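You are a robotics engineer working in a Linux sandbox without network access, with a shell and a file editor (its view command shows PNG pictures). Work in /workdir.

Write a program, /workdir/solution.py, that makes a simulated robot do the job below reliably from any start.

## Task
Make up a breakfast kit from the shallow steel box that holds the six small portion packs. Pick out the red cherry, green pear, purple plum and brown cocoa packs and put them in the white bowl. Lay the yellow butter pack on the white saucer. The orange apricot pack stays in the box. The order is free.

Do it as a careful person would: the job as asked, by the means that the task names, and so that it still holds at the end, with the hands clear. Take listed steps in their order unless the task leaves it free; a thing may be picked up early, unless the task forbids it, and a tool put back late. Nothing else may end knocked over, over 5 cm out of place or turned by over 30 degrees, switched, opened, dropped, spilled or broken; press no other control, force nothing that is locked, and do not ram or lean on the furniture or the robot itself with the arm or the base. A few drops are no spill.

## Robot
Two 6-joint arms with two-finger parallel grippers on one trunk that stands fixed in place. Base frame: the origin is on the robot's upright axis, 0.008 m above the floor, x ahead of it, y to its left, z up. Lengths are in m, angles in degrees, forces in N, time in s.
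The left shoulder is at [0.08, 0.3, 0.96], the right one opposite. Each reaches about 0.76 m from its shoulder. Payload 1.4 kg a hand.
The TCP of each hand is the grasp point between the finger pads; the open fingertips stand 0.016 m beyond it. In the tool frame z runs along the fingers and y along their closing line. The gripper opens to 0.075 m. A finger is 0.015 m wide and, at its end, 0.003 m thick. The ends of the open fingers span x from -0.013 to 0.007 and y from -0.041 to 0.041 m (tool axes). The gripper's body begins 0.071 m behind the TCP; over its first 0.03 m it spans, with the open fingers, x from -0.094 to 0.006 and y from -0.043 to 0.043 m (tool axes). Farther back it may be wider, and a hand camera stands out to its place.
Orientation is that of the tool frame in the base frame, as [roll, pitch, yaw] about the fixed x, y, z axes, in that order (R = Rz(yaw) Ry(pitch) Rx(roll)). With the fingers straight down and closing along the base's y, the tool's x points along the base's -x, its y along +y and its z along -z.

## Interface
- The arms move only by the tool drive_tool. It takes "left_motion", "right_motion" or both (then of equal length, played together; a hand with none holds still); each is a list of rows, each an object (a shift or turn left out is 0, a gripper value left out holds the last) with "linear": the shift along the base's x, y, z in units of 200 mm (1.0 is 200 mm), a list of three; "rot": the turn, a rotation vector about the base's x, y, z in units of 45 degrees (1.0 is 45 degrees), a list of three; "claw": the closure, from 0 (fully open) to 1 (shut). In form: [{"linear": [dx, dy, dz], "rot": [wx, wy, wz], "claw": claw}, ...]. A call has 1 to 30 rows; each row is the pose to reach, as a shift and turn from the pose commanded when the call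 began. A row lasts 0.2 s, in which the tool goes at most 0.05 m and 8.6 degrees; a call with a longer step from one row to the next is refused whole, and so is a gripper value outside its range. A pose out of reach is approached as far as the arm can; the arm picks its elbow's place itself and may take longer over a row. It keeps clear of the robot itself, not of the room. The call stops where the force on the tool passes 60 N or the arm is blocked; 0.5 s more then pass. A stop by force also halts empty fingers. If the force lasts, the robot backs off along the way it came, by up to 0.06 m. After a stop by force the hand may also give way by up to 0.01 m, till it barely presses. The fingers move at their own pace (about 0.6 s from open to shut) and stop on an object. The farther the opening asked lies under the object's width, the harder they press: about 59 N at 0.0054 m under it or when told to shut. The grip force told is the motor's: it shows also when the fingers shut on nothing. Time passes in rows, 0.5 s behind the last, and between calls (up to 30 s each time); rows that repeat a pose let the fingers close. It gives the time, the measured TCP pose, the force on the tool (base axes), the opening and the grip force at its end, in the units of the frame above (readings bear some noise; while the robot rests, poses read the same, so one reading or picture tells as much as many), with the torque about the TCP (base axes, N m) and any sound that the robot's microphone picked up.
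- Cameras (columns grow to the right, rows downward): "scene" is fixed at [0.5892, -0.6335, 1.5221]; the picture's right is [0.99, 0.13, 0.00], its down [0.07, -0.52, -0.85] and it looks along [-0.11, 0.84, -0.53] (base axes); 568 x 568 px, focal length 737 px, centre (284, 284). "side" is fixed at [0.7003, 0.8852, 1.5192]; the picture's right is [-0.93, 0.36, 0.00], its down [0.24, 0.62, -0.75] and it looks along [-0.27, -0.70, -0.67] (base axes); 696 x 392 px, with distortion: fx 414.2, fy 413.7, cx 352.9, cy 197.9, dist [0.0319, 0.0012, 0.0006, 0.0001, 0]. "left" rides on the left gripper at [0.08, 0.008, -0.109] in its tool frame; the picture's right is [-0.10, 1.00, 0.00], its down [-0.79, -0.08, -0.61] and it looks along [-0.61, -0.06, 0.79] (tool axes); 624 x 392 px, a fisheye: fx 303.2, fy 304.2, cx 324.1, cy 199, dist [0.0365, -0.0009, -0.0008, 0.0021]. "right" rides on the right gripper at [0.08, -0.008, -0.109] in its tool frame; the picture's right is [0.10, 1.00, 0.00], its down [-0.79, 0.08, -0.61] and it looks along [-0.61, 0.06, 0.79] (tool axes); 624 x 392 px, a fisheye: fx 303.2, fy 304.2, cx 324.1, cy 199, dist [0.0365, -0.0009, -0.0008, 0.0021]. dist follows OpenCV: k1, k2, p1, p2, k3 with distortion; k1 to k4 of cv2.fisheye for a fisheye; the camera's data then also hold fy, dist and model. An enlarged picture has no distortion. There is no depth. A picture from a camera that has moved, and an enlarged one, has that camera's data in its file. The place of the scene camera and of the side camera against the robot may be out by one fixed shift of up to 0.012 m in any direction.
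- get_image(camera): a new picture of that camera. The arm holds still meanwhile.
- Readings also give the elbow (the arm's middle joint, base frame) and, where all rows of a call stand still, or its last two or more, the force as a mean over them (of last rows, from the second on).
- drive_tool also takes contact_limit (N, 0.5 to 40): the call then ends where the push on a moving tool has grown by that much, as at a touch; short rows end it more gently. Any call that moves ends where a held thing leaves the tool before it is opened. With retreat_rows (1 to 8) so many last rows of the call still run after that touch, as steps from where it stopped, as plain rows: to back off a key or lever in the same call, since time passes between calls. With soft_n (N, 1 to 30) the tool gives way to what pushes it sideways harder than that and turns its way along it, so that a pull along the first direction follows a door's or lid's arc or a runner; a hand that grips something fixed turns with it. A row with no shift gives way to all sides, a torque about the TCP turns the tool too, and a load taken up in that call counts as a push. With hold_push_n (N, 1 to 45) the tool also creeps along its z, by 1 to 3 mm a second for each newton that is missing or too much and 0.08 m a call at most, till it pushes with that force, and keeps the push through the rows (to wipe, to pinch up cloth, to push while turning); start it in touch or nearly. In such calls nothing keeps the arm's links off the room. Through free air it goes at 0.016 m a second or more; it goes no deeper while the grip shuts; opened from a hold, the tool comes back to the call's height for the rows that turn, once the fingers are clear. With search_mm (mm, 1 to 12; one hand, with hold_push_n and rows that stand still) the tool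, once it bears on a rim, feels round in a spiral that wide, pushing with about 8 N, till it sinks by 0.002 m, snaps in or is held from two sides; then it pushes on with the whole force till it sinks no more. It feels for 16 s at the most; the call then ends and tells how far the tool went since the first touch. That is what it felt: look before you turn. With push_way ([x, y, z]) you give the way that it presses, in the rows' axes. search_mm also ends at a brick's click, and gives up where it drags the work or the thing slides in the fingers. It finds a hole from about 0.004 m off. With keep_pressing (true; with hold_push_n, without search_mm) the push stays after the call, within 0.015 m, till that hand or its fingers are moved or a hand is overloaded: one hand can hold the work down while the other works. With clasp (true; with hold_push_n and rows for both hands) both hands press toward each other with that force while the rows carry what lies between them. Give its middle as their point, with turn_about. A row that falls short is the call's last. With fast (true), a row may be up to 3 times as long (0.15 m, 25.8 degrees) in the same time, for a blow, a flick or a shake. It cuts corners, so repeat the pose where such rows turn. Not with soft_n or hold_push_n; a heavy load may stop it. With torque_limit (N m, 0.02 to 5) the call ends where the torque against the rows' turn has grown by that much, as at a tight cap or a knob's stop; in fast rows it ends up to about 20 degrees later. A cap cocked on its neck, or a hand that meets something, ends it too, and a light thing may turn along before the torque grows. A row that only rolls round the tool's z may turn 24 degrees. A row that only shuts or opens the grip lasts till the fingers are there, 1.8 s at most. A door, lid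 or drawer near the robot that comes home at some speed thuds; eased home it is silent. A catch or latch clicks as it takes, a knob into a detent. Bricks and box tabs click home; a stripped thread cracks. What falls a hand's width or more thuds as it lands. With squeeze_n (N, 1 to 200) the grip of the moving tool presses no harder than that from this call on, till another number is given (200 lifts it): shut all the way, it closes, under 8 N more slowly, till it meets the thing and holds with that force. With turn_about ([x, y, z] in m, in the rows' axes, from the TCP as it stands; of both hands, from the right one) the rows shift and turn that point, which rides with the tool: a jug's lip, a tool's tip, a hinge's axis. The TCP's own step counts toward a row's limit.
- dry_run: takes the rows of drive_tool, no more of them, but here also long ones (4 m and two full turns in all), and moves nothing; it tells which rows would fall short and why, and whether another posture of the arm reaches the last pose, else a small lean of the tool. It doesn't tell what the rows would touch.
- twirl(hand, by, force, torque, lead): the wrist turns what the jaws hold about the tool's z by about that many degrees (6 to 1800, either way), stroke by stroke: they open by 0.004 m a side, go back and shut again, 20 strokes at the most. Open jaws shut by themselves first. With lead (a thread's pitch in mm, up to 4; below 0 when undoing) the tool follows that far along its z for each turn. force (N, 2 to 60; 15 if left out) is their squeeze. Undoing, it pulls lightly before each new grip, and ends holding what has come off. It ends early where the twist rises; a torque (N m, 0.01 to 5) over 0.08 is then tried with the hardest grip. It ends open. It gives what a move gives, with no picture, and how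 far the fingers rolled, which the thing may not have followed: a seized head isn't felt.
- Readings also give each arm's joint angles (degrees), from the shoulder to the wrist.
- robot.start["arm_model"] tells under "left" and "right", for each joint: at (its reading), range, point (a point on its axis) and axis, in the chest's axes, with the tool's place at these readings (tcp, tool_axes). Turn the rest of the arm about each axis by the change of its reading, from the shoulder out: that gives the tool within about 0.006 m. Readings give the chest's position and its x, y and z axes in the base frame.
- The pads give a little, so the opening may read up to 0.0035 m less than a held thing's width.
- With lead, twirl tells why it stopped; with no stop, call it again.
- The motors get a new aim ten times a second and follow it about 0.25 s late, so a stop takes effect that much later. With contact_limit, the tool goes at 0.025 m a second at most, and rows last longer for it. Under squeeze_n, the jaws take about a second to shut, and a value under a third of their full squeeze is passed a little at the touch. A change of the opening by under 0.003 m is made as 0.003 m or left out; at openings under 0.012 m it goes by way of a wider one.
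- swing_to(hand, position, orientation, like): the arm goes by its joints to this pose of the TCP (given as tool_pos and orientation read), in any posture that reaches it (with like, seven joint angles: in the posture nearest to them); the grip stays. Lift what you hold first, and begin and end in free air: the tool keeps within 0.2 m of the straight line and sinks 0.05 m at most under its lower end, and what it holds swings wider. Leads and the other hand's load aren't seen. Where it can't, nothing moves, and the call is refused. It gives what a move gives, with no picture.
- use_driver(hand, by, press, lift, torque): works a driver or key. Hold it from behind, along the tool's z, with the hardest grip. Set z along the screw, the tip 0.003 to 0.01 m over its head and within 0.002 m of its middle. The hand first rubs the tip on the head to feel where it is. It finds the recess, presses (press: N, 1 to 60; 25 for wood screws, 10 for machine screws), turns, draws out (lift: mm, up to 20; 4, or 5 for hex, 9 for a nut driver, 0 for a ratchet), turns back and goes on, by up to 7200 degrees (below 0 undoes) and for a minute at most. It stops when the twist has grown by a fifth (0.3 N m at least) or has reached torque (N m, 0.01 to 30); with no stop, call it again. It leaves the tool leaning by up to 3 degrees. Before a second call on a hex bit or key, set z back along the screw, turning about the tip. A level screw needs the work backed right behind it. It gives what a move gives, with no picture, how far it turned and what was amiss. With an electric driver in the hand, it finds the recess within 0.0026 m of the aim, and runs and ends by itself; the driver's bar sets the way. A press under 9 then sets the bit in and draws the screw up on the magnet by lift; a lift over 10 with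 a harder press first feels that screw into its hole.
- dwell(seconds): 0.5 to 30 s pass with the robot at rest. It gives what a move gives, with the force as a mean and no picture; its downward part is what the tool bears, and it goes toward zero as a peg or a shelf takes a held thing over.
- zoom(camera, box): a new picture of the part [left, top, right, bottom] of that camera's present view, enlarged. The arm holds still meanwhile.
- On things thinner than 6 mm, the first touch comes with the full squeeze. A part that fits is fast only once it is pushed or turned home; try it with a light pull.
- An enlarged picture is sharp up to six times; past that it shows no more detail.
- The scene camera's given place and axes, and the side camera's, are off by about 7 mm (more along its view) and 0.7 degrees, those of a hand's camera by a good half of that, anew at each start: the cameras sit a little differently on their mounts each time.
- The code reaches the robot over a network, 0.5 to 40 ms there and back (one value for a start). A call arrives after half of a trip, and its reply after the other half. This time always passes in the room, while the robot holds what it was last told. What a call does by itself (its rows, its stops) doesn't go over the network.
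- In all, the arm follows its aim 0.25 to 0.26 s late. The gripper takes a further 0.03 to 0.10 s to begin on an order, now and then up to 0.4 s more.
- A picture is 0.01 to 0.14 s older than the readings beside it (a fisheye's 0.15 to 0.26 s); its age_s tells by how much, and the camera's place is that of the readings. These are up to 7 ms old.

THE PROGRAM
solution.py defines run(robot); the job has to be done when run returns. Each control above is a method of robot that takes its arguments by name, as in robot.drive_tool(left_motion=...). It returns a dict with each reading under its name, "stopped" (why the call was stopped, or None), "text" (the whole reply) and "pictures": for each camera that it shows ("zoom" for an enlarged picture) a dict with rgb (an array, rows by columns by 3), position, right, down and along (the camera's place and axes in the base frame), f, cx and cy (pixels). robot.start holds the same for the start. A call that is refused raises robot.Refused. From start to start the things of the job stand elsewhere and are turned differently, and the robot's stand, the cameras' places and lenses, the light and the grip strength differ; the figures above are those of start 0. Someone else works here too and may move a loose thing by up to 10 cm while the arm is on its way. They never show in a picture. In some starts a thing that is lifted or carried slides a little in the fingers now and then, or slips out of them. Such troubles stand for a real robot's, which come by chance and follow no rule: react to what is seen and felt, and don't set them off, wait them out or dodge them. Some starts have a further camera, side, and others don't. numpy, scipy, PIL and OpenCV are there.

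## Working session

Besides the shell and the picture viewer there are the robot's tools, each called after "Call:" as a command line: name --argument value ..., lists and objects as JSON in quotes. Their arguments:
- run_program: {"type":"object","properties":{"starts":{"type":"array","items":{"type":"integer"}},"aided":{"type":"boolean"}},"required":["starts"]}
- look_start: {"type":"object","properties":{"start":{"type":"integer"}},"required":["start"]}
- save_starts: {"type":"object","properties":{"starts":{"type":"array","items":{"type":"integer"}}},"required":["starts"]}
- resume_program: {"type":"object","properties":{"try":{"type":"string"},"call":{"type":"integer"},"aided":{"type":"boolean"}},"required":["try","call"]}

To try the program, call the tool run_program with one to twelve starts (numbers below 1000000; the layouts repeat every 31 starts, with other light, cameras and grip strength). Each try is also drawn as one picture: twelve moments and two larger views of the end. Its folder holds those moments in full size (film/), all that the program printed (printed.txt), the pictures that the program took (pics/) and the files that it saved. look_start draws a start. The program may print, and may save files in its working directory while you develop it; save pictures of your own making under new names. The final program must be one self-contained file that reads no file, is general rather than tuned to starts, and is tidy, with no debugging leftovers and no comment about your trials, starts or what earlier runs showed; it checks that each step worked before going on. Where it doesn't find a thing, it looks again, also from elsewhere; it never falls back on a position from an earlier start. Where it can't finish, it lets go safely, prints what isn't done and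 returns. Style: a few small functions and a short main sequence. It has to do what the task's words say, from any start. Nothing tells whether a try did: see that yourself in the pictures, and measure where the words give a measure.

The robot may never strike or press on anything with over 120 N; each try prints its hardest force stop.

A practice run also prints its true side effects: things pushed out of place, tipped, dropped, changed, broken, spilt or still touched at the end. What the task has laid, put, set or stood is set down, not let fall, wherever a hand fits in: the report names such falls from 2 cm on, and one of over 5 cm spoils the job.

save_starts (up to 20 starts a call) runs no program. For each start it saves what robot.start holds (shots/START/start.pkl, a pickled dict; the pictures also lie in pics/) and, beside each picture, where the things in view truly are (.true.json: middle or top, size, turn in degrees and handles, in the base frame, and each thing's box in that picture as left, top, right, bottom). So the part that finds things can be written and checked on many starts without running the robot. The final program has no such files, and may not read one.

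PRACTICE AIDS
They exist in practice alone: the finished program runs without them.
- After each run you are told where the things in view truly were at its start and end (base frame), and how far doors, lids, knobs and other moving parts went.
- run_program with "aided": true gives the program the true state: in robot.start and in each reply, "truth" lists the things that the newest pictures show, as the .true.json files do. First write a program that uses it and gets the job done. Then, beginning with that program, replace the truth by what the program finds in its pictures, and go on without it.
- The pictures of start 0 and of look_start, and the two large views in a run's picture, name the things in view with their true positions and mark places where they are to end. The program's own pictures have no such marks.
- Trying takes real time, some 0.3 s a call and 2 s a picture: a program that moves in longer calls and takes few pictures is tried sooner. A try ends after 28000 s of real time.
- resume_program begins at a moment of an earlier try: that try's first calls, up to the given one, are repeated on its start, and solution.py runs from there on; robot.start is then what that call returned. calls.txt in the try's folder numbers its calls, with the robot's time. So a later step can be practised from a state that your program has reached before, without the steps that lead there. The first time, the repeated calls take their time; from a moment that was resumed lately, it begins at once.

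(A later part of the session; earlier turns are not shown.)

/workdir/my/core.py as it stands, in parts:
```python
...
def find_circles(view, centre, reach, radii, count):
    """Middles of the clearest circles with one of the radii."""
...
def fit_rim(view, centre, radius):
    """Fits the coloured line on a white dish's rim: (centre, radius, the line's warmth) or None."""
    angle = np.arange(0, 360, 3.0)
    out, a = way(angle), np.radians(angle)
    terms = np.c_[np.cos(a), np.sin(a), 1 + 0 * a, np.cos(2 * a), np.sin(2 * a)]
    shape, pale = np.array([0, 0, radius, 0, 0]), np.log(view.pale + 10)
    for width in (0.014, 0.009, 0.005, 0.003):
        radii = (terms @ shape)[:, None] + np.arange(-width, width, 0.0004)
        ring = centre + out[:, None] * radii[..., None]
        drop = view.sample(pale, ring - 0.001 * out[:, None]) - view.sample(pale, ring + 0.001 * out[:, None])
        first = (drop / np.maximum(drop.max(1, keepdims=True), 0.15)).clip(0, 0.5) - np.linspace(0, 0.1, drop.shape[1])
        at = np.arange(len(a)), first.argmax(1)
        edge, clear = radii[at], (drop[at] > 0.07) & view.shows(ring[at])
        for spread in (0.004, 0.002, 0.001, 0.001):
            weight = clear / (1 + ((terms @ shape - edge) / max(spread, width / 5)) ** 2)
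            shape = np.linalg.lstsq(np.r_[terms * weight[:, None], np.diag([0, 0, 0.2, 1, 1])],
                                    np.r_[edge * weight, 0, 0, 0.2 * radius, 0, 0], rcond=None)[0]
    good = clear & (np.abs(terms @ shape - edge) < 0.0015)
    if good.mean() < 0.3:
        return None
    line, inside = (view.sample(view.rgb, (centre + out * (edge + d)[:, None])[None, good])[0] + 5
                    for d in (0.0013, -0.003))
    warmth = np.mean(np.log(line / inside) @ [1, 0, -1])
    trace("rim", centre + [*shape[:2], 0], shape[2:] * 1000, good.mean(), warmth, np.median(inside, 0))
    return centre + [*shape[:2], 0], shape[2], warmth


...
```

```bash
cd /workdir && cat my/job.py
```

```text
# ---------------------------------------------------------------- the map

class Scene:
    """Poses of the packs' middles, and of the rims of box, bowl and saucer."""

    def __init__(self):
        self.pose, self.size, self.radius = {}, {}, {}
        self.scale, self.untouched = 1.0, set(INK)

    @property
    def counter(self):
        return self.pose["box"][2, 3] - BOX[2]

    @property
    def level(self):
        return self.counter + TRAVEL_HEIGHT

    def place(self, name):
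        return self.pose[name][:3, 3]

    def lid(self, name):
        return self.pose[name] @ frame(p=UP * PACK[2] / 2)

    def note(self, name, pose):
        """Notes a pack with its axes renamed, so that z is the one that points up most."""
        order = np.roll(range(3), 2 - np.abs(pose[2, :3]).argmax())
        R = pose[:3, order] * ([1, 1, 1] if pose[2, order[2]] > 0 else [1, -1, -1])
        self.pose[name], self.size[name] = frame(R, pose[:3, 3]), (PACK * [self.scale, self.scale, 1])[order]

    def note_lid(self, name, lid):
        self.note(name, lid @ frame(p=-UP * PACK[2] / 2))

    def heights(self, points, skip=None):
        """The height of what lies under each point."""
        def outside(name, size):
            local = (points - self.place(name)) @ levelled(self.pose[name])[:3, :2]
            return np.maximum(np.abs(local[..., 0]) - size[0] / 2, np.abs(local[..., 1]) - size[1] / 2)

        top = np.interp(outside("box", BOX), [-BOX_RIM - 0.005, -BOX_RIM - 0.001, 0.002, 0.003],
                        [BOX_FLOOR, BOX[2], BOX[2], 0])
        for kind, r in self.radius.items():
            x, y, z = np.moveaxis(points - self.place(kind), -1, 0)
            out, wall = np.hypot(x, y), [DISH_FLAT[kind] * r, r]
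            over = out < np.interp(z, [-DISH_HEIGHT[kind], 0], wall) + 0.009
            top = np.maximum(top, over * np.interp(out, wall, [DISH_FLOOR[kind], DISH_HEIGHT[kind]]))
        top += self.counter
        for name, size in self.size.items():
            if name != skip:
                normal = self.pose[name][:3, 2]
                face = points[..., 2] + ((self.place(name) - points) @ normal + size[2] / 2) / normal[2]
                top = np.maximum(top, face - 5 * outside(name, size).clip(0))
        return top

    def floors(self, eye, point, name):
        """The heights at which a pack may rest that is seen at the point."""
        for kind, r in self.radius.items():
            if np.linalg.norm(along_ray(eye, point, self.place(kind)[2]) - self.place(kind)) < r:
                return self.counter + DISH_FLOOR[kind] + np.arange(4) * PACK[2] / 2
        return [self.heights(along_ray(eye, point, self.counter + PACK[2] / 2), name)]

    def lies_in(self, name, holder):
        if name not in self.pose or holder not in self.pose:
            return False
        x, y, z = apply(np.linalg.inv(self.pose[holder]), self.place(name))
        if holder == "box":
            return abs(x) < BOX[0] / 2 and abs(y) < BOX[1] / 2
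        return np.hypot(x, y) < DISH_INSIDE[holder] * self.radius[holder] and z > DISH_FLOOR[holder] - DISH_HEIGHT[holder] - 0.003

    def follow(self, lids):
        """Moves the box and its packs as far as the lids agree that they have moved."""
        old = {n: self.lid(n) for n in lids if n in self.size}
        shifts = {n: lids[n][:3, 3] - old[n][:3, 3] for n in old}
        moves = [levelled(lids[n]) @ np.linalg.inv(levelled(old[n])) for n in old]
        groups = [[n for n in old if np.linalg.norm(apply(move, old[n][:3, 3]) - lids[n][:3, 3]) < 0.008]
                  for move in moves]
        group = max(groups, key=lambda g: len(g) - np.linalg.norm(shifts[g[0]]), default=[])
        if len(group) > 1 or any(np.linalg.norm(shifts[n]) < 0.012 for n in group):
            R = rot("Z", heading(sum(lids[n][:3, :3] @ old[n][0, :3] for n in group)))
            move = frame(R, np.mean([lids[n][:3, 3] - R @ old[n][:3, 3] for n in group], 0))
            trace("follow", group, heading(R[:, 0]), (apply(move, self.place("box")) - self.place("box")) * 1000)
            for name in ["box", *self.size]:
                if name == "box" or self.lies_in(name, "box") or name in self.untouched:
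                    self.pose[name] = move @ self.pose[name]
            for kind in self.radius:
                self.pose[kind][2, 3] = self.counter + DISH_HEIGHT[kind]


def enlarge(look, view, spot, radius):
    box = view.box_around(spot, radius)
    return look(box) if min(box[2] - box[0], box[3] - box[1]) > 12 else view


def survey_box(scene, look, view):
    """Finds the packs by colour and print, then the box around them, whose size gives the scale."""
    for spot in colour_spots(view, "pear", np.array([0.3, 0, SHOULDER[2] - 0.1]), 0.75, 5):
        close = enlarge(look, view, spot, 0.19)
        lids = find_lids(close, lid_guesses(close, frame(p=spot), 0.17, 1.0), 1.0)
        if len(lids) < 3:
            continue
        middle = np.median([lid[:3, 3] for lid in lids.values()], 0)
        rim, yaws = middle + UP * (BOX[2] - BOX_FLOOR - PACK[2]), np.arange(0, 180, 1.5)
        for _ in range(2):
            match, box = max((fit_box(close, rim, yaw) for yaw in yaws), key=lambda fit: fit[0])
            yaws = heading(box[:3, 0]) + np.arange(-1.5, 1.6, 0.25)
        trace("box", match, box[:3, 3], list(lids))
        if match > 0.25:
            scene.pose["box"], height = box, box[2, 3] - BOX[2] + BOX_FLOOR + PACK[2]
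            scene.scale = (height - close.eye[2]) / (middle[2] - close.eye[2])
            for name, lid in lids.items():
                scene.note_lid(name, frame(levelled(lid)[:3, :3], along_ray(close.eye, lid[:3, 3], height)))
            return


def survey_dishes(scene, look, view, kinds):
    """Tells the bowl by its yellow rim and the saucer by its blue one."""
    centre, kinds = scene.place("box"), set(kinds)
    for spot in find_circles(view, centre, 0.5, np.arange(0.058, 0.081, 0.003), 6):
        if kinds and (rim := fit_rim(enlarge(look, view, spot, 0.1), spot, 0.068)):
            middle, radius, warmth = rim
            kind = "bowl" if warmth > 0 else "saucer"
            middle = along_ray(view.eye, middle, scene.counter + DISH_HEIGHT[kind])
            radius *= (middle[2] - view.eye[2]) / (centre[2] - view.eye[2])
            if kind in kinds and abs(warmth) > 0.12 and abs(radius / DISH_RADIUS[kind] - 1) < 0.15:
                scene.pose[kind], scene.radius[kind] = frame(p=middle), radius
                kinds.remove(kind)
    return not kinds


def fixed_cameras(robot):
    return [lambda box=None, camera=camera: View(take_picture(robot, camera, box))
            for camera in ("scene", "side") if camera in robot.start["pictures"]]


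def viewpoints(robot, arms):
    """Ways to look: by the fixed cameras, then by each hand from several places high up."""
    yield from fixed_cameras(robot)
    for arm in arms:
        for azimuth in (0, 25, -25):
            pose = frame(tool_axes(azimuth, 25), arm.shoulder + 0.38 * way(azimuth) + 0.08 * UP)
            arm.travel(pose, SHOULDER[2])
            yield arm.look
        yield from fixed_cameras(robot)
        arm.withdraw()


def survey(robot, arms, scene):
    for look in viewpoints(robot, arms):
        view = look()
        if "box" not in scene.pose:
            survey_box(scene, look, view)
        if "box" in scene.pose and survey_dishes(scene, look, view, set(DISH_RADIUS) - set(scene.radius)):
            trace("survey", scene)
            return
    raise Setback("can't find the " + ", ".join(n for n in ("box", *DISH_RADIUS) if n not in scene.pose))


# ---------------------------------------------------------------- planning

def posed(R, p, points):
    return points @ np.swapaxes(R, -1, -2) + p[:, None]


def plan_view(arm, scene, spot, nearest):
    """A pose from which the hand camera sees the spot beyond the fingertips, from near and steeply."""
    slope, distance = combinations(np.arange(37.5, 81, 2.5), np.arange(nearest, 0.6, 0.01))
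    azimuth = heading(spot - arm.shoulder)
    R = tool_axes(azimuth, slope - 6 - np.degrees(0.055 / distance))
    p = spot - distance[:, None] * tool_axes(azimuth, slope)[..., 2] - R @ HAND_CAMERA
    too_low = posed(R, p, arm.points())[..., 2].min(1) < scene.level
    best = (0.2 * arm.strain(R, p) + 50 * too_low + ((slope - 35) / 17) ** 2 + 8 * distance).argmin()
    trace("view", slope[best], distance[best])
    return arm.above(frame(R[best], p[best]), 0)


def plan_grasp(arm, scene, name, wanted_tilt):
    """The tool pose and the opening that take the pack with the least risk."""
    side, swivel, lean, tilt, back, bias, room = combinations(
        range(4), [0, -20, 20], [0, -10, 10], np.arange(10, 56, 2.5), [0, 0.12, 0.24, -0.2],
        [0, -0.002, 0.002], [0.007, 0.005, 0.003])
    size, azimuth = scene.size[name], heading(scene.pose[name][:3, 0]) + 90 * side
    length, width = size[side % 2], size[1 - side % 2]
    gap = width + 2 * room + 0.0005 * np.abs(swivel)
    R = tool_axes(azimuth + swivel, tilt, lean)
    tip = scene.place(name) - (back * length + 0.005)[:, None] * way(azimuth) + bias[:, None] * R[..., 1]
    p = tip - R @ FINGERTIP + UP * (np.abs(R[:, 2, 1]) * gap / 2 + 0.0005 - size[2] / 2)[:, None]
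    cost = (arm.strain(R, p) + tilt / 30 + (np.maximum(wanted_tilt - tilt, 0) / 20) ** 2 + 3 * np.abs(back)
            + 150 * (0.007 - room + np.abs(bias)) + np.abs(swivel) / 15 + np.abs(lean) / 8)
    best = (np.inf,)
    for part in np.array_split(np.argsort(cost), 40):
        if cost[part[0]] >= best[0]:
            break
        shut = hand_points(0)
        points = posed(R[part], p[part], shut + (hand_points(1) - shut) * gap[part, None, None])
        hit = (scene.heights(points, name) - points[..., 2]).max(1).clip(0)
        best = min(best, *zip(cost[part] + 300 * hit, hit, part))
    if best[0] == np.inf or best[1] > 0.008:
        raise Setback("the fingers can't get at it")
    i = best[2]
    trace("grasp", name, best[0], dict(hit=best[1] * 1000, side=side[i], sw=swivel[i], lean=lean[i], tilt=tilt[i], back=back[i], bias=bias[i] * 1000, room=room[i] * 1000, span=arm.joints(R[i], p[i])[1]))
    return frame(R[i], p[i]), gap[i], width[i]


def plan_release(arm, scene, name, held):
    """The tool pose that sets the held pack down lowest and flattest in its dish."""
    kind = JOB[name]
    others = sum(scene.lies_in(n, kind) for n in scene.size if n != name)
    outward = heading(scene.place(kind) - arm.shoulder)
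    azimuth, tilt, lean, nearer = combinations(outward + np.arange(-30, 31, 15), np.arange(10, 71, 2.5),
                                               [0, -10, 10], np.arange(0, 0.036, 0.007))
    R = tool_axes(azimuth, tilt, lean)
    aside = (kind == "bowl") * 0.017 * (-1) ** others * way(azimuth + 90)
    p = scene.place(kind) + 0.1 * UP + aside - nearer[:, None] * way(outward) - R @ held[:3, 3]
    pack = apply(held, block(scene.size[name]))
    points = posed(R, p, np.r_[pack, hand_points(arm.gap + 0.008)])
    rise = scene.heights(points, name) - points[..., 2]
    pack_rests, hand_is_clear = rise[:, :len(pack)].max(1), rise[:, len(pack):].max(1) + 0.002
    p[:, 2] += np.maximum(pack_rests - 0.004, hand_is_clear)
    fall, slant = (hand_is_clear - pack_rests).clip(0), np.degrees(np.arccos((R @ held[:3, 2])[:, 2].clip(-1, 1)))
    height = p[:, 2] + (R @ held[:3, 3])[:, 2] - scene.counter
    cost = (arm.strain(R, p) + 100 * fall + 60 * height + (slant / 25) ** 2 + 40 * nearer
            + np.abs(azimuth - outward) / 100 + np.abs(lean) / 30)
    i = cost.argmin()
    if cost[i] == np.inf:
        raise Setback(f"the {kind} is out of reach")
    trace("release", name, cost[i], dict(az=azimuth[i] - outward, tilt=tilt[i], lean=lean[i], near=nearer[i] * 1000, fall=fall[i] * 1000, slant=slant[i], height=height[i] * 1000, span=arm.joints(R[i], p[i])[1]))
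    return frame(R[i], p[i])


def tilt_to_reach(arm, spot):
    tilt = np.arange(10, 71, 2.5)
    strain = arm.strain(tool_axes(heading(spot - arm.shoulder), tilt), spot)
    return tilt[(strain.clip(0, 100) + tilt / 10 - (strain == np.inf) * tilt / 5).argmin()]


# ---------------------------------------------------------------- the steps

def sight_lids(arm, scene, spot):
    """Measures the lids around the spot. Those that lie flat show the hand's skew and the map's shift."""
    view = arm.look(AT_FINGERTIPS)
    known = [(0.6, n, scene.lid(n)) for n in scene.size if view.shows(scene.place(n))]
    guesses = lid_guesses(view, frame(p=spot + UP * PACK[2] / 2), 0.15, scene.scale)
    lids = find_lids(view, [*guesses, *known], scene.scale)
    flat = [n for n in lids if n in scene.untouched and lids[n][2, 2] > 0.98]
    if flat:
        R, tcp = turn(np.degrees(np.cross(np.median([lids[n][:3, 2] for n in flat], 0), UP))), arm.pose[:3, 3]
        fix = frame(R, tcp - R @ tcp)
        arm.skew, view.pose, lids = R @ arm.skew, fix @ view.pose, {n: fix @ lid for n, lid in lids.items()}
        scene.follow({n: lids[n] for n in flat})
    for name, lid in lids.items():
        scene.note_lid(name, lid)
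    trace("packs", arm, scene, list(lids))
    return view, lids


def sight_pack(arm, scene, name, spot):
    """Measures the pack by its print, also where it leans; failing that, by its colour."""
    view, lids = sight_lids(arm, scene, spot)
    if name in lids:
        return True
    for patch in sorted(colour_spots(view, name, spot, 0.11, 2), key=lambda patch: np.linalg.norm(patch - spot)):
        planes = [frame(turn(slope * way(axis)), patch) for slope in (30, 60, 90) for axis in range(0, 360, 45)]
        facing = [T for T in planes if T[:3, 2] @ (view.eye - patch) > 0.3 * np.linalg.norm(view.eye - patch)]
        leaning = find_lids(view, [g for T in facing for g in lid_guesses(view, T, 0.02, scene.scale) if g[1] == name],
                            scene.scale)
        if name in leaning:
            scene.note_lid(name, leaning[name])
        elif (pose := fit_body(view, name, patch, scene.floors(view.eye, patch, name))) is not None:
            scene.note(name, pose)
        else:
            continue
        scene.untouched.discard(name)
        trace("packs", arm, scene, [name])
        return True
    return False


def sight_dish(arm, scene, kind):
    """Measures the dish by its rim. A flat view isn't trusted to tell small changes of distance."""
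    view, radius = arm.look(), scene.radius[kind]
    for spot in find_circles(view, scene.place(kind), 0.12, radius * np.array([0.94, 0.98, 1.02]), 3):
        rim = fit_rim(view, spot, radius)
        if rim and abs(rim[1] / radius - 1) < 0.12:
            shift, ray = rim[0] - scene.place(kind), rim[0] - view.eye
            if slope_of(ray) > 62:
                shift -= np.clip(shift @ way(heading(ray)), -0.03, 0.03) * way(heading(ray))
            for name in [n for n in scene.size if scene.lies_in(n, kind)] + [kind]:
                scene.pose[name] = frame(p=shift) @ scene.pose[name]
            trace("dish", scene, kind, shift * 1000, rim[1] / radius, rim[2], slope_of(ray))
            return True
    trace("no dish", kind)
    return False


def places_to_look(robot, scene, name):
    """Where the pack should be, then wherever the fixed cameras show its colour, then all around."""
    spot = scene.place(name if name in scene.pose else "box").copy()
    yield from ((spot, 0.2), (spot, 0.3))
    for look in fixed_cameras(robot):
        yield from ((patch, 0.22) for patch in colour_spots(look(), name, spot, 0.25, 2))
    yield from ((scene.place(holder), 0.28) for holder in ("box", "bowl", "saucer"))


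def locate_pack(arm, scene, name):
    for spot, distance in places_to_look(arm.robot, scene, name):
        arm.travel(plan_view(arm, scene, spot, distance), scene.level, FULL_GAP)
        if sight_pack(arm, scene, name, spot):
            return
    raise Setback("it isn't to be seen")


def locate_dish(arm, scene, kind):
    for distance in (0.2, 0.3):
        arm.travel(plan_view(arm, scene, scene.place(kind), distance), scene.level)
        if sight_dish(arm, scene, kind):
            return
    if not any(survey_dishes(scene, look, look(), [kind]) for look in fixed_cameras(arm.robot)):
        raise Setback(f"the {kind} isn't to be seen")


def approach(arm, scene, name):
    """Hovers over the pack, as low as lets the camera see it, and looks again; gives the grasp."""
    wanted_tilt = min(tilt_to_reach(arm, scene.place(JOB[name]) * [1, 1, 0] + UP * (scene.counter + 0.025)), 48)
    for _ in range(3):
        grasp, gap, width = plan_grasp(arm, scene, name, wanted_tilt)
        height = np.interp(slope_of(grasp[:3, 2]), [20, 36], [0.035, 0.08]) if scene.lies_in(name, "box") else 0.08
        arm.travel(arm.above(grasp, height), scene.level, gap)
        expected = levelled(scene.pose[name])
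        readable = name in sight_lids(arm, scene, scene.place(name))[1]
        if not readable:
            trace("unread", name)
            locate_pack(arm, scene, name)
        change = levelled(scene.pose[name]) @ np.linalg.inv(expected)
        if np.linalg.norm(scene.place(name) - expected[:3, 3]) < 0.015:
            if readable and abs(heading(change[:3, 0])) < 10:
                return arm.above(change @ grasp, 0), gap, width
            return plan_grasp(arm, scene, name, wanted_tilt)
    raise Setback("it doesn't lie still")


def way_in(scene, name):
    """From where the fingers come to the pack: from above, or slantwise under the bowl's flare."""
    offset = (scene.place(name) - scene.place("bowl")) * [1, 1, 0]
    if scene.lies_in(name, "bowl") or np.linalg.norm(offset) > scene.radius["bowl"] + 0.03:
        return frame(p=0.022 * UP)
    return frame(p=0.06 * UP + 0.04 * way(heading(offset)))


def pick(arm, scene, name, grasp, gap, width):
    """Closes the fingers on the pack; gives its pose in the hand."""
    scene.untouched.discard(name)
    entry = arm.above(way_in(scene, name) @ grasp, 0)
    arm.travel(entry, scene.level, gap)
    arm.move(grasp)
    blocked = arm.pose[2, 3] > grasp[2, 3] + 0.01
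    if not blocked:
        arm.set_gap(0)
    if blocked or abs(arm.gap - width) > 0.005:
        arm.set_gap(gap)
        arm.move(entry)
        raise Setback("the fingers didn't get hold of it")
    held = np.linalg.inv(arm.pose) @ scene.pose[name]
    held[1, 3] = 0
    arm.load = apply(held, block(scene.size[name]))
    return held, entry


def lower_into_dish(arm, scene, name, held):
    """Carries the pack low, looks whether the dish still stands there, and sets the pack down."""
    kind = JOB[name]
    level = scene.counter + max(DISH_HEIGHT[kind], BOX[2]) + CLEARANCE
    for _ in range(3):
        expected = scene.place(kind)
        arm.travel(arm.clear_of(plan_release(arm, scene, name, held), level), level)
        if not sight_dish(arm, scene, kind):
            locate_dish(arm, scene, kind)
        if np.linalg.norm(scene.place(kind) - expected) < 0.015:
            break
    release = plan_release(arm, scene, name, held)
    arm.travel(arm.above(release, 0.02), level)
    arm.move(release)


def let_go(arm, scene, name, held):
    """Opens the fingers and lifts them clear; notes where the pack should now be."""
    pose, arm.load = arm.pose @ held, None
    pose[2, 3] = min(pose[2, 3], scene.heights(pose[:3, 3], name) + 0.015)
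    scene.pose[name] = pose
    arm.set_gap(arm.gap + 0.009)
    arm.move(arm.above(arm.pose, 0.03))


def carry(arm, scene, name):
    """Takes the pack to its dish. After a setback, a pack still in the hand is put back."""
    grasp, gap, width = approach(arm, scene, name)
    held, entry = pick(arm, scene, name, grasp, gap, width)
    try:
        arm.move(entry)
        lower_into_dish(arm, scene, name, held)
    except Setback:
        arm.set_gap(0)
        if arm.gap > width / 2:
            arm.travel(entry, scene.level)
            arm.move(arm.above(grasp, 0.003))
        raise
    finally:
        let_go(arm, scene, name, held)


@contextmanager
def attempt(robot, what):
    """Reports a setback and goes on."""
    try:
        yield
    except (Setback, robot.Refused) as setback:
        print(f"{what}: {setback}")


def serve(arm, scene, name):
    """Tries till the pack has been set down in its dish; one that falls on the way is taken up again."""
    for _ in range(4):
        with attempt(arm.robot, name):
            locate_dish(arm, scene, JOB[name])
            locate_pack(arm, scene, name)
            carry(arm, scene, name)
            locate_dish(arm, scene, JOB[name])
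            seen = sight_pack(arm, scene, name, scene.place(name))
            trace("seen" if seen else "hidden", name)
            if scene.lies_in(name, JOB[name]):
                return


def check_box(arm, scene):
    middle = scene.place("box") - UP * (BOX[2] - BOX_FLOOR - PACK[2] / 2)
    with attempt(arm.robot, "box"):
        arm.travel(plan_view(arm, scene, middle, 0.28), scene.level, FULL_GAP)
        sight_lids(arm, scene, middle)


def misplaced(scene):
    return [name for name in INK if not scene.lies_in(name, JOB.get(name, "box"))]


def make_kit(arm, scene):
    check_box(arm, scene)
    for _ in range(2):
        if to_do := [name for name in JOB if name in misplaced(scene)]:
            for name in to_do:
                serve(arm, scene, name)
            check_box(arm, scene)


def run(robot):
    arms, scene = [Arm(robot, "left"), Arm(robot, "right")], Scene()
    with attempt(robot, "stopped"):
        survey(robot, arms, scene)
        nearer, other = sorted(arms, key=lambda arm: np.linalg.norm(arm.shoulder - scene.place("box")))
        other.withdraw()
        make_kit(nearer, scene)
    for arm in arms:
        with attempt(robot, arm.hand + " arm"):
            arm.withdraw()
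    faults = [f"the {name} pack isn't known to be in the {JOB.get(name, 'box')}" for name in misplaced(scene)]
    print("not done: " + "; ".join(faults) if faults else "done")
```

```bash
cd /workdir && cat my/body.py; cat my/b.sh my/bi.sh my/build.py my/dev.py my/inject.py
```

```text
def ink_map(view, name):
    """How much each pixel has the pack's colour, from 0 to 1."""
    colour = (blur(view.rgb, 0.8) + 4) / (np.median(view.rgb, (0, 1)) + 4)
    tint = colour / colour.sum(-1, keepdims=True) - 1 / 3
    inks = {n: np.divide(ink, sum(ink)) - 1 / 3 for n, ink in INK.items()}
    strength = {n: tint @ ink / np.linalg.norm(ink) for n, ink in inks.items()}
    off_hue = np.arccos((strength[name] / (np.linalg.norm(tint, axis=-1) + 1e-6)).clip(-1, 1))
    share = (3 * strength[name] / np.linalg.norm(inks[name]) - 1).clip(0, 1) * np.exp(-(off_hue / 0.4) ** 4)
    return (share * (strength[name] >= np.max(list(strength.values()), 0))).astype("f4")


def face_match(view, ink, pale, name, p, half):
    """How well the three faces in view, given by their half axes, show the pack's colour or its print."""
    faces = np.concatenate([np.roll(block([1.5, 1.5, 0], (4, 4, 1)) + UP, i + 1, 1) for i in range(3)])
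    match = view.sample(ink, p[:, None] + faces @ half).reshape(-1, 3, 16).mean(2)
    lid = half * np.c_[np.sign(np.linalg.det(half)), np.ones((len(p), 2))][..., None]
    seen = view.sample(pale, p[:, None] + (grid(12, 9, 2 / np.array([12, 9, 1])).reshape(-1, 3) + UP) @ lid)
    bits = cv2.resize(blur(LID[name], 2), (12, 9), interpolation=cv2.INTER_AREA).ravel()
    bits = (np.c_[bits, bits[::-1]] - bits.mean()) / bits.std() / len(bits)
    match[:, 2] = np.maximum(match[:, 2], LIDGAIN * ((seen @ bits).max(1) / (seen.std(1) + 3)) ** POW)
    area = np.abs(np.cross(np.roll(half, 1, 1), np.roll(half, 2, 1)) @ (p - view.eye)[..., None])[..., 0]
    return np.average(match, 1, area)


def edge_match(view, ink, image, p, half, width):
    """How sharply the nine edges in view show, less the pack's colour that lies outside them."""
    edges = np.concatenate([np.roll([(t, *side) for side in [(1, 1), (1, -1), (-1, 1)]
                                     for t in np.linspace(-0.75, 0.75, 5)], i, 1) for i in range(3)])
    out = np.repeat(np.cross((p - view.eye)[:, None], half), 15, 1)
    length, at, outer = np.linalg.norm(out, axis=2), edges @ half, edges.min(1) == -1
    out *= (width / length * np.sign((out * at).sum(2)))[..., None]
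    at += p[:, None]
    step = np.linalg.norm(view.sample(image, at + out) - view.sample(image, at - out), axis=2)
    spill = np.average(view.sample(ink, at + out * (1 + 0.002 / width)), 1, length * outer)
    return np.average(np.tanh(step / TAU), 1, length ** 0.5 * np.where(outer, 1, WIN)) - WS * spill


def body_guesses(view, spot, floors, size):
    rng = np.random.default_rng(SEED)
    R = rot("Z", rng.uniform(0, 180, N)) @ rot("XY", [0, 90, 0] * (N // 3), [0, 0, 90] * (N // 3))
    R = turn(rng.normal(0, 20, (N, 3)) * rng.integers(0, 2, (N, 1))) @ R
    height = rng.choice(floors, N) + np.abs(R[:, 2]) @ size / 2
    return R, along_ray(view.eye, spot + rng.normal(0, 0.007, (N, 3)), height[:, None])


def fit_body(view, name, spot, floors, size):
    R, p = body_guesses(view, spot, floors, size)
    rng, pixels = np.random.default_rng(SEED), view.lens["f"] / np.linalg.norm(p[0] - view.eye)
    ink, pale = ink_map(view, name), blur(view.pale, 0.001 * pixels)
    for width, keep, brood in zip(np.geomspace(0.003, 0.0006, IT), np.geomspace(K, 6, IT).astype(int), [1] + [BR] * 99):
        image = np.log(blur(view.rgb, 0.5 * width * pixels) + 10)
        axes = np.swapaxes(R, 1, 2)
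        half = axes * np.sign(axes @ (view.eye - p)[..., None]) * (size[:, None] - SHRINK) / 2
        foot, lean = p[:, 2] - np.abs(R[:, 2]) @ size / 2, np.arccos(np.abs(R[:, 2]).max(1).clip(0, 1))
        match = (edge_match(view, ink, image, p, half, width) + WC * face_match(view, ink, pale, name, p, half)
                 - WF * np.abs(foot - foot.clip(min(floors), max(floors))) - WL * lean.clip(0, 0.3))
        best = match.reshape(-1, brood).argmax(1) + np.arange(0, len(p), brood)
        best = best[np.argsort(-match[best])[:keep]]
        fits = [(match[i], frame(R[i], p[i])) for i in best[:3]]
        nudge = rng.normal(0, width, (2, BR, 3)) * np.linspace(0, 1.2, BR)[:, None]
        R, p = (turn(3500 * nudge[0]) @ R[best, None]).reshape(-1, 3, 3), (p[best, None] + nudge[1]).reshape(-1, 3)
    return fits
LIDGAIN, POW, TAU, WIN, WC, WS, WF, WL, SHRINK, N, IT, K, BR, SEED = 1.8, 3, 0.4, 0.4, 0.7, 0.4, 10, 0.2, 0.001, 18000, 16, 300, 30, 0
cd /workdir; python3 my/build.py my/lib.py core.py arm.py job.py && python3 my/build.py solution.py core.py arm.py job.py dev.py && python3 -c "import solution"
cd /workdir; python3 my/build.py my/lib.py core.py arm.py job.py && python3 my/build.py solution.py core.py arm.py job.py dev.py inject.py && python3 -c "import solution"
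import sys,textwrap
p=open('/workdir/my/labels.txt').read()
P='\n'.join(f'    "{l}"' for l in textwrap.wrap(p,105))
s=''.join(open('/workdir/my/'+f).read() for f in sys.argv[2:]).replace('@PRINT@',P)
open(sys.argv[1],'w').write(s)


# ---- development harness
import pickle, traceback, time
np.set_printoptions(precision=3, suppress=True, linewidth=250)
LOG, TRUTH, NPIC, DRV, RAW = [], {}, [0], [], []
def _f(x):
    if isinstance(x, dict): return ' '.join(f'{k}={_f(v)}' for k, v in x.items())
    if isinstance(x, (float, np.floating)): return f'{x:.3g}'
    return str(x)
def _err(scene, n):
    key = {'box': 'fruit pan', 'bowl': 'cereal bowl', 'saucer': 'saucer'}.get(n, n + ' portion')
    if key not in TRUTH: return f'{n[:3]} {scene.place(n)}'
    t = TRUTH[key]; c = np.array(t['centre'])
    if n not in INK: c[2] = t['foot_top_z'][1]
    return f'{n[:3]} {np.round((scene.place(n) - c) * 1000).astype(int)}'
OUT = []
def say(*a): OUT.append(' '.join(_f(x) for x in a))
def trace(tag, *a):
    if tag == 'drive':
        arm, A = a; o = ''; T = arm.pose_at(arm.angles(frame(arm.skew @ A[:3, :3], A[:3, 3])) - arm.lead); DRV.append((T, arm.pose, arm.lead, arm.gap, NPIC[0])); r = arm.reading; P = arm.pose
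        say(f'#{NPIC[0]} to', T[:3, 3], 'tilt', np.degrees(np.arccos(-T[2, 2])), 'err', np.round((P[:3, 3] - T[:3, 3]) * 1000, 1), 'Fz', r[arm.hand + '_wrist_force'][2], 'gap', arm.gap, o, r['stopped'] or '', [f'{k}:{v}' for k, v in r.items() if 'reach' in k or 'sound' in k or 'hear' in k] or '')
    elif tag == 'survey':
        s = a[0]; say('survey scale', s.scale, s.radius, *[_err(s, n) for n in s.pose])
    elif tag == 'packs':
        arm, s, names = a; say(f'  #{NPIC[0]} packs skew', np.round(rotvec(arm.skew), 1), *[_err(s, n) for n in names + ['box']])
    elif tag == 'dish': say(f'  #{NPIC[0]} dish', _err(a[0], a[1]), *a[2:])
    elif tag == 'lid':
        if a[1] > 0.55: say('      lid', *a)
    else: say('  ', tag, *a)
class Spy:
    def __init__(s, robot): s.robot = robot; s.start = robot.start; s.Refused = robot.Refused; s.see(robot.start)
    def see(s, r):
        for t in r.get('truth') or []:
            old = TRUTH.get(t['name'])
            if old and 'size' in t and t['name'] != 'egg' and np.linalg.norm(np.subtract(old['centre'], t['centre'])) > 0.003: say('        TRUE', t['name'], t['centre'], t['yaw'], t['tilt'], 'was', old['centre'])
            TRUTH[t['name']] = t
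    def __getattr__(s, k):
        def call(**kw):
            r = getattr(s.robot, k)(**kw); NPIC[0] += 1; s.see(r)
            if k == 'drive_tool': RAW.append((NPIC[0], kw, {a: b for a, b in r.items() if a not in ('pictures', 'truth')}))
            return r
        return call
_look = Arm.look
def look(self, box=None):
    v = _look(self, box)
    LOG.append(dict(n=NPIC[0], lens={k: x for k, x in v.lens.items() if k != 'rgb'}, pose=v.pose, tool=self.pose, gap=self.gap, truth=dict(TRUTH), scene=pickle.loads(pickle.dumps(SC[0].__dict__)) if SC else None))
    return v
Arm.look = look
SC = []
_init = Scene.__init__
def init(self): _init(self); SC[:] = [self]
Scene.__init__ = init
_run, _print = run, print
def print(*a): say('PRINT', *a); SAID.append(' '.join(map(str, a)))
SAID = []
def run(robot):
    t = time.process_time(); LOG.clear(); DRV.clear(); TRUTH.clear(); OUT.clear(); NPIC[0] = 0; RAW[:] = [(0, {}, {a: b for a, b in robot.start.items() if a not in ('pictures', 'truth')})]
    try: _run(Spy(robot))
    except Exception: print(traceback.format_exc()[-900:])
    _print('; '.join(dict.fromkeys(x[:60] for x in SAID[:-1]))[:400], len(SAID), SAID[-1:]); SAID.clear()
    open('trace.txt', 'w').write('\n'.join(OUT) + '\n'); pickle.dump(LOG, open('log.pkl', 'wb')); pickle.dump(DRV, open('drv.pkl', 'wb')); pickle.dump(RAW, open('raw.pkl', 'wb'))

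# ---- practice only: lets each pack go once in mid-carry, to test the recovery
_play, _carry, CUR = Arm.play, carry, {}
def carry(arm, scene, name):
    if CUR.get('scene') is not scene: CUR.clear(); CUR.update(scene=scene, done=set(), rng=np.random.default_rng(int(abs(arm.home[0, 3] * 1e4 + scene.place('box')[1] * 1e3)) + SEED))
    CUR['name'] = name; _carry(arm, scene, name)
def play(self, aims, gap):
    if self.load is not None and np.linalg.norm((aims[-1] - aims[0])[:2, 3]) > 0.06 and CUR['name'] not in CUR['done']:
        CUR['done'].add(CUR['name'])
        d = np.array([np.linalg.norm((aims[-1] - a)[:2, 3]) for a in aims]); want = CUR['rng'].uniform(0.04, min(d[0], 0.13 if CUR['rng'].random() < 0.6 else 0.25))
        k = max(int((d > want).sum()), 1); f = np.clip((d[k - 1] - want) / (d[k - 1] - d[k] + 1e-9), 0, 1)
        _play(self, aims[:k] + [between(aims[k - 1], aims[k], f)], None)
        _play(self, [self.aim] * 3, self.gap + 0.012)
        raise Setback('INJ')
    _play(self, aims, gap)
Arm.play = play
SEED = 0
```

```bash
cd /workdir && cp -r my /tmp/my_ctx5_start && python3 - <<'E'
import re
p='my/core.py'; s=open(p).read()
s=s.replace('''    if good.mean() < 0.3:
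        return None
    line, inside''','''    if good.mean() < 0.35:
        return None
    line, inside''')
s=s.replace('''    warmth = np.mean(np.log(line / inside) @ [1, 0, -1])
''','''    warmth = np.sum(np.log(line / inside) @ [1, 0, -1]) / len(angle)
''')
open(p,'w').write(s)
p='my/job.py'; s=open(p).read()
s=s.replace('''    for spot in find_circles(view, centre, 0.5, np.arange(0.058, 0.081, 0.003), 6):''','''    for spot in find_circles(view, centre, 0.42, np.arange(0.058, 0.081, 0.003), 8):''')
s=s.replace("abs(warmth) > 0.12","abs(warmth) > 0.15")
open(p,'w').write(s)
E
cat my/t30.py; cat my/t7.py; ls runs shots | head -80
```

```text
import re,glob,numpy as np
num=lambda l:[float(x) for x in re.findall(r'-?\d+\.?\d*(?:e-?\d+)?',l)]
H=[]
for f in sorted(glob.glob('runs/01*/trace.txt')):
    L=open(f).read().split('\n'); k=[i for i,l in enumerate(L) if l.startswith('survey')][0]
    o=[]
    for l in L[:k]:
        if l.strip().startswith('rim'):
            v=num(l); o.append('(%.2f %.2f r%.0f e%.1f g%.2f w%.2f b%.0f)'%(v[0],v[1],v[3],np.hypot(v[4],v[5]),v[6],v[7],min(v[8:11])))
    print(f.split('/')[1][1:],*o)
    for i,l in enumerate(L[k:],k):
        if ' dish ' in l and 'no dish' not in l:
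            v=num(L[i-1]); d=num(l); H.append(('bow' in l,np.hypot(d[1],d[2]),v[6],v[7],np.hypot(v[4],v[5]),d[-1],d[-3]))
H=np.array(H,float); np.set_printoptions(precision=2,suppress=True,linewidth=200)
for b in (1,0):
  for st in (0,1):
    h=H[(H[:,0]==b)&((H[:,5]>62)==st)]; ok=h[:,1]<30
    print('bowl' if b else 'saucer','flat' if st else 'steep',len(h),'good',np.percentile(h[ok,2],[0,2,10,50]),'warm',np.percentile(h[ok,3],[0,5,50,95,100]),'ecc',np.percentile(h[ok,4],[50,95,100]),'err',np.percentile(h[:,1],[50,95]),'BAD',h[~ok][:6,1:].round(2).tolist())
import sys;sys.path.insert(0,'my')
import lib,pickle,time,glob;from lib import *
np.set_printoptions(precision=3,suppress=True,linewidth=200)
def load(run):
    L=pickle.load(open(f'{run}/log.pkl','rb'))
    import json
    files=sorted(f for f in glob.glob(f'{run}/pics/*.png') if not f.split('/')[-1].startswith('000'))
    pos={f:np.array(json.load(open(f[:-3]+'json'))['position']) for f in files}
    for e in L:
        f=[f for f in files if np.abs(pos[f]-e['lens']['position']).max()<1e-6 and json.load(open(f[:-3]+'json'))['f']==e['lens']['f']][0];files.remove(f)
        v=View(dict(e['lens'],rgb=cv2.imread(f)[...,::-1]));v.pose=e['pose'];e['view']=v;e['file']=f
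        if e['scene']: s=Scene();s.__dict__=e['scene'];e['scene']=s
    return L
if __name__=='__main__':
  for e in load('runs/007_start0')[:6]:
    v=e['view'];t=time.time();G=list(lid_guesses(v,e['scene'].place('box')-[0,0,0.0115],0.15,1));t1=time.time()
    print(e['file'],len(G),list(find_lids(v,G,1)),round(t1-t,1),round(time.time()-t1,1))
runs:
003_start0
004_start0
005_start0
006_start19
007_start0
008_start0
009_start1
009_start19
009_start26
009_start30
010_start1
010_start19
010_start26
010_start30
011_start1
011_start12
011_start26
011_start30
011_start7
012_start2
012_start23
012_start24
012_start27
012_start9
013_start3
013_start4
013_start5
013_start9
014_start37
014_start39
014_start41
014_start42
014_start44
014_start45
014_start46
014_start47
015_start48
015_start49
015_start51
015_start52

shots:
0
1
10
11
12
13
14
15
16
17
18
19
2
20
21
22
23
24
25
26
27
28
29
3
30
31
32
33
34
35
36
37
38
39
4
5
6
```

```bash
cd /workdir && python3 my/t30.py 2>&1 | cut -c1-260 | tail -32; ls shots | wc -l; cat my/t32.py; cat my/t33.py; cat my/ds.py
```

```text
10_start26 (0.81 0.53 r72 e0.5 g1.00 w0.74 b133) (0.66 0.09 r65 e1.0 g0.87 w-0.41 b132)
10_start30 (0.71 -0.04 r72 e0.2 g1.00 w1.11 b142) (0.48 -0.44 r67 e1.6 g0.72 w-0.45 b123)
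11_start1 (0.67 0.45 r72 e0.6 g0.99 w0.87 b190) (0.56 -0.09 r64 e0.5 g0.81 w-0.54 b225)
11_start12 (0.60 0.77 r72 e0.5 g1.00 w1.03 b136) (0.58 0.29 r61 e0.5 g1.00 w-0.68 b125)
11_start26 (0.81 0.53 r72 e0.5 g1.00 w0.74 b133) (0.66 0.09 r65 e1.0 g0.87 w-0.41 b132)
11_start30 (0.71 -0.04 r72 e0.2 g1.00 w1.11 b142) (0.48 -0.44 r67 e1.6 g0.72 w-0.45 b123)
11_start7 (0.60 0.42 r72 e0.8 g1.00 w0.84 b144) (0.71 -0.01 r64 e1.8 g0.83 w-0.40 b171)
12_start2 (0.61 -0.01 r62 e0.1 g1.00 w-0.51 b176) (0.56 0.44 r72 e0.0 g1.00 w1.07 b156)
12_start23 (0.57 0.43 r72 e0.2 g1.00 w0.83 b145) (0.57 0.01 r70 e0.5 g0.87 w-0.38 b168)
12_start24 (0.73 0.68 r72 e0.3 g1.00 w0.93 b139) (0.67 0.17 r69 e0.3 g1.00 w-0.76 b141)
12_start27 (0.67 0.42 r72 e0.3 g1.00 w0.93 b171) (0.58 -0.01 r64 e0.5 g1.00 w-0.52 b167)
12_start9 (0.59 0.34 r72 e0.5 g1.00 w0.87 b130) (0.60 -0.09 r65 e0.4 g0.85 w-0.31 b160)
13_start3 (0.58 0.56 r73 e0.4 g1.00 w1.24 b133) (0.60 0.13 r61 e0.5 g1.00 w-0.52 b148)
13_start4 (0.57 0.47 r72 e0.5 g1.00 w0.92 b181) (0.58 0.03 r70 e0.8 g0.99 w-0.37 b181)
13_start5 (0.55 0.54 r72 e0.3 g1.00 w1.21 b140) (0.59 0.03 r65 e0.2 g1.00 w-0.70 b157)
13_start9 (0.59 0.34 r72 e0.5 g1.00 w0.87 b130) (0.60 -0.09 r65 e0.4 g0.85 w-0.31 b160)
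14_start37 (0.56 0.47 r72 e0.1 g1.00 w0.86 b140) (0.50 0.07 r61 e0.2 g1.00 w-0.41 b168)
14_start39 (0.61 -0.01 r64 e0.4 g1.00 w-0.62 b155) (0.55 0.42 r72 e0.2 g1.00 w0.86 b126)
14_start41 (0.61 0.49 r72 e0.2 g1.00 w0.91 b161) (0.61 0.04 r61 e0.2 g1.00 w-0.43 b156)
14_start42 (0.58 0.54 r74 e0.9 g0.84 w0.61 b157) (0.68 0.00 r67 e0.2 g0.89 w-0.62 b161)
14_start44 (0.60 0.62 r72 e0.1 g1.00 w0.93 b142) (0.71 0.17 r68 e0.2 g1.00 w-0.60 b149)
14_start45 (0.66 -0.03 r67 e0.2 g0.90 w-0.68 b132) (0.54 0.46 r71 e0.2 g0.82 w0.95 b154)
14_start46 (0.53 0.50 r73 e0.9 g0.84 w0.59 b171) (0.65 0.03 r60 e0.3 g1.00 w-0.59 b165)
14_start47 (0.63 0.47 r72 e0.3 g1.00 w0.94 b163) (0.67 0.04 r67 e1.5 g0.90 w-0.34 b154)
15_start48 (0.57 0.00 r63 e0.1 g1.00 w-0.61 b179) (0.65 0.73 r62 e1.6 g0.52 w-0.08 b89) (1.00 0.77 r63 e3.0 g0.47 w0.15 b180)
15_start49 (0.59 -0.04 r69 e0.2 g0.99 w-0.42 b166) (0.66 0.41 r73 e0.1 g1.00 w1.38 b121)
15_start51 (0.67 0.37 r73 e0.4 g1.00 w1.05 b133) (0.59 -0.07 r64 e0.7 g1.00 w-0.53 b148)
15_start52 (0.55 -0.04 r64 e0.1 g1.00 w-0.66 b181) (0.60 0.46 r70 e0.9 g0.78 w0.95 b165)
bowl steep 367 good [0.49 0.58 0.75 0.87] warm [-0.04  0.03  0.1   0.47  0.6 ] ecc [0.99 2.81 5.03] err [ 6.32 24.01] BAD [[33.38, 0.52, 0.19, 1.69, 0.19, 0.0], [55.97, 0.34, 0.1, 0.9, 0.1, 0.0], [34.06, 0.58, 0.2, 2.9, 0.2, 0.0], [31.26, 0.42, 0.14, 0.3, 0.14
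bowl flat 48 good [0.38 0.39 0.42 0.75] warm [0.   0.03 0.07 0.2  0.4 ] ecc [1.6  3.83 4.48] err [12.27 34.56] BAD [[39.12, 0.32, 0.07, 2.29, 79.5, 1.0], [38.01, 0.45, 0.12, 4.44, 74.9, 0.94], [529.13, 0.32, -0.01, 0.22, 74.2, 0.93]]
saucer steep 91 good [0.6  0.75 0.82 0.88] warm [-0.5  -0.39 -0.22 -0.07 -0.06] ecc [1.14 2.17 2.58] err [ 8.6  23.22] BAD []
saucer flat 15 good [0.85 0.85 0.86 0.9 ] warm [-0.39 -0.35 -0.13 -0.1  -0.08] ecc [1.65 3.39 3.52] err [ 8.49 31.23] BAD [[69.12, 0.38, -0.05, 2.52, 65.1, 0.9]]
40
import sys,pickle,time; sys.path.insert(0,'/workdir/my')
import lib; from lib import *
import os; cv2.setNumThreads(1)
from multiprocessing import Pool
exec(open('/workdir/my/body.py').read())
for a in sys.argv[1:]:
    if '=' in a: exec(a)
D=pickle.load(open('/tmp/ds.pkl','rb'))
def one(i):
    d=D[i]; v=View(d['lens']); v.pose=d['pose']; sc=Scene(); sc.__dict__=d['scene']; t=d['t']; c=np.array(t['centre'])+d['off']
    S=colour_spots(v,d['name'],np.r_[c[:2],sc.counter+0.012],0.11,2)
    if not S: return None
    s=min(S,key=lambda s:np.linalg.norm(s-c)); F=fit_body(v,d['name'],s,sc.floors(v.eye,s,d['name']),PACK*[sc.scale,sc.scale,1])
    return F
if __name__=='__main__':
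    t0=time.time(); Rz=Pool(2).map(one,range(len(D))); pickle.dump(Rz,open('/tmp/fits.pkl','wb')); print('%.1f s each'%((time.time()-t0)*2/len(D)))
import sys,pickle; sys.path.insert(0,'/workdir/my')
from lib import *
D=pickle.load(open('/tmp/ds.pkl','rb')); F=pickle.load(open('/tmp/fits.pkl','rb')); tiles=[]; bad=[]; good=[]
for i,(d,f) in enumerate(zip(D,F)):
    v=View(d['lens']); v.pose=d['pose']; t=d['t']; c=np.array(t['centre'])+d['off']; size=np.array(t['size'])
    ok=False
    if f:
        m,T=f[0]; e=(T[:3,3]-c)*1000; tl=np.degrees(np.arccos(abs(T[2,2]).clip(0,1))); dt=abs(tl-min(t['tilt'],180-t['tilt'])); dh=(np.abs(T[2,:3])@size-np.diff(t['foot_top_z'])[0])*1000
        ok=np.linalg.norm(e)<21 and dt<12 and abs(dh)<7
        if ok: good.append((np.linalg.norm(e),m))
    if not ok: bad.append((i,round(m,2) if f else None))
    if (len(sys.argv)>1 and str(i) in sys.argv[1:]) or (len(sys.argv)==1 and not ok):
        px=v.pixel(c); k=80/(v.lens['f']*0.045/np.linalg.norm(v.eye-c)); im=cv2.warpAffine(v.rgb,np.array([[k,0,80-px[0]*k],[0,k,80-px[1]*k]]),(160,160)).astype('u1')
        if f:
            P=block(size,(2,2,2)); q=((v.pixel(apply(T,P))-px)*k+80).round().astype(int); far=np.linalg.norm(apply(T,P)-v.eye,axis=1).argmax()
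            for a in range(8):
                for b in range(a):
                    if (P[a]!=P[b]).sum()==1 and far not in(a,b): cv2.line(im,tuple(q[a]),tuple(q[b]),(0,255,255),1)
        im=cv2.rotate(im,cv2.ROTATE_180); cv2.putText(im,f"{i} {d['name'][:3]} t{t['tilt']} "+('%.2f'%m if f else ''),(2,11),0,0.4,(255,255,0),1)
        if f: cv2.putText(im,'%d %d %d t%d'%(*e,tl),(2,155),0,0.4,(255,255,0),1)
        tiles.append(im)
print(len(good),'of',len(D),'err',np.percentile(good,[5,50,90],axis=0).round(2).T.tolist(),'bad>1.25',[(i,float(m)) for i,m in bad if m and m>1.25],'good>1.25',sum(m>1.25 for _,m in good))
tiles=tiles[:32]
while len(tiles)%8: tiles.append(0*tiles[0])
cv2.imwrite('/workdir/my/a.png',np.vstack([np.hstack(tiles[i:i+8]) for i in range(0,len(tiles),8)])[...,::-1])
import sys; sys.path.insert(0,'/workdir/my')
from t7 import *
D=[]
for run in sys.argv[1:]:
    L=load('runs/'+run); first={}; cnt={}
    for i,e in enumerate(L[:-1]):
        v=e['view']
        for name in INK:
            t=e['truth'].get(name+' portion')
            if not t: continue
            first.setdefault(name,t); c=np.array(t['centre'])
            if v.lens.get('model')=='fisheye' or t['tilt']<8: continue
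            px=v.pixel(c); h,w=v.rgb.shape[:2]
            if not(50<px[0]<w-50 and 50<px[1]<h-50) or slope_of(c-v.eye)>68 or np.linalg.norm(c-v.eye)>0.36: continue
            key=(name,*np.round(c/0.01),t['tilt']//20); seen=cnt.setdefault(key,[])
            if len(seen)>=3 or any(np.linalg.norm(s-v.eye)<0.04 for s in seen): continue
            seen.append(v.eye); sc=L[i+1]['scene']; b=e['truth'].get('fruit pan')
            off=sc.place('box')-[*b['centre'][:2],b['foot_top_z'][1]]
            D.append(dict(id=f"{run[-2:]}#{e['n']}",name=name,t=t,lens=dict(v.lens,rgb=v.rgb.astype('u1')),pose=v.pose,scene=sc.__dict__,off=off))
print(len(D),D[0]['lens']['rgb'].shape); pickle.dump(D,open('/tmp/ds.pkl','wb'))
```

```bash
cd /workdir && ls runs/015_start48/pics | head -12; head -30 runs/015_start48/trace.txt | cut -c1-220; python3 - <<'E'
import cv2,numpy as np,glob
a=cv2.imread('runs/015_start48/pics/000_scene.png'); fs=glob.glob('runs/015_start48/pics/000_side.png')
if fs:
    b=cv2.imread(fs[0]); b=cv2.copyMakeBorder(b,0,a.shape[0]-b.shape[0],0,0,0); a=np.hstack([a,b])
cv2.imwrite('my/a.png',a)
E
```

```text
000_left.json
000_left.png
000_right.json
000_right.png
000_scene.json
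000_scene.png
000_side.json
000_side.png
001_scene.json
001_scene.png
002_zoom.json
002_zoom.png
      lid butter 0.98 butter (0.477986216545105, 'cherry') [0.7   0.375 0.852] [ 0.044  0.221 -1.366]
      lid cherry 0.975 cherry (0.5839434266090393, 'apricot') [0.621 0.364 0.855] [ 0.39   0.516 -1.149]
      lid apricot 0.984 apricot (0.6511471271514893, 'cherry') [0.694 0.185 0.855] [ 0.71   0.556 -1.035]
      lid cocoa 0.989 cocoa (0.46184396743774414, 'plum') [0.697 0.28  0.854] [ 0.5    0.341 -1.231]
      lid pear 0.964 pear (0.5062323808670044, 'cherry') [0.622 0.288 0.846] [ 0.886  0.377 -1.155]
      lid plum 0.966 plum (0.4297633171081543, 'cocoa') [0.617 0.2   0.852] [ 0.921  0.409 -1.187]
   box 0.728 [0.645 0.25  0.904] ['butter', 'cherry', 'apricot', 'cocoa', 'pear', 'plum']
   rim [0.569 0.004 0.904] [63.448 -0.028 -0.083] 1 -0.613 [194.491 196.615 178.961]
   rim [0.65  0.726 0.904] [62.394 -1.505  0.397] 0.517 -0.0808 [153.517 113.189  89.402]
   rim [0.999 0.765 0.904] [63.42   2.935 -0.793] 0.467 0.149 [179.792 189.617 188.512]
survey scale 0.966 saucer=0.0641 bowl=0.0619 box [14 17  6] but [15 17  5] che [16 18  5] apr [14 16  5] coc [15 17  5] pea [15 18  5] plu [15 17  5] sau [12 14  5] bow [414 252   4]
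   view 47.5 0.28
#6 to [0.398 0.297 0.975] tilt 0.5 err [-1.  -0.3  1.1] Fz -2.1 gap 0.0749   
#7 to [0.563 0.257 1.021] tilt 30.2 err [ 0.7 -1.6 -1.8] Fz -3.2 gap 0.0749   
   mount 0.997 [-5.199  1.009  4.919]
      lid pear 0.966 pear (0.5009394884109497, 'cherry') [0.601 0.226 0.895] [-3.463 -2.402 -0.362]
      lid cocoa 0.988 cocoa (0.5214962959289551, 'plum') [0.675 0.225 0.899] [-3.463 -2.782 -0.324]
      lid cherry 0.976 cherry (0.6038614511489868, 'apricot') [0.601 0.306 0.89 ] [-3.468 -2.828 -0.27 ]
      lid butter 0.964 butter (0.4989493787288666, 'cherry') [0.678 0.315 0.892] [-3.471 -3.027 -0.336]
      lid plum 0.964 plum (0.44585028290748596, 'cocoa') [0.599 0.146 0.9  ] [-3.814 -2.363 -0.618]
      lid apricot 0.946 apricot (0.6543060541152954, 'cherry') [0.674 0.136 0.904] [-3.875 -2.517 -0.479]
   follow ['pear', 'cocoa', 'cherry', 'butter', 'plum', 'apricot'] 0.789 [-10.857 -17.276  -0.716]
  #8 packs skew [3.5 2.6 0. ] pea [ 4 -1  4] coc [3 0 5] che [ 4 -1  4] but [4 0 4] plu [5 0 5] apr [5 0 5] box [4 0 5]
   view 72.5 0.56
#9 to [0.618 0.562 1.115] tilt 60.9 err [2.9 2.1 2.9] Fz -3.3 gap 0.0749   
   rim [1.106 0.625 0.93 ] [57.611 -0.077  0.208] 0.317 -0.0148 [143.521 154.859 170.066]
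  #10 dish bow [510 141   3] [  95.903 -111.503    0.   ] 0.931 -0.0148 74.2
   view 42.5 0.22
#11 to [0.562 0.313 0.976] tilt 22.2 err [-3.8 -2.2 -0. ] Fz 1 gap 0.0749   
      lid butter 0.956 butter (0.48186731338500977, 'cherry') [0.674 0.326 0.892] [ 0.545 -0.864  0.015]
```

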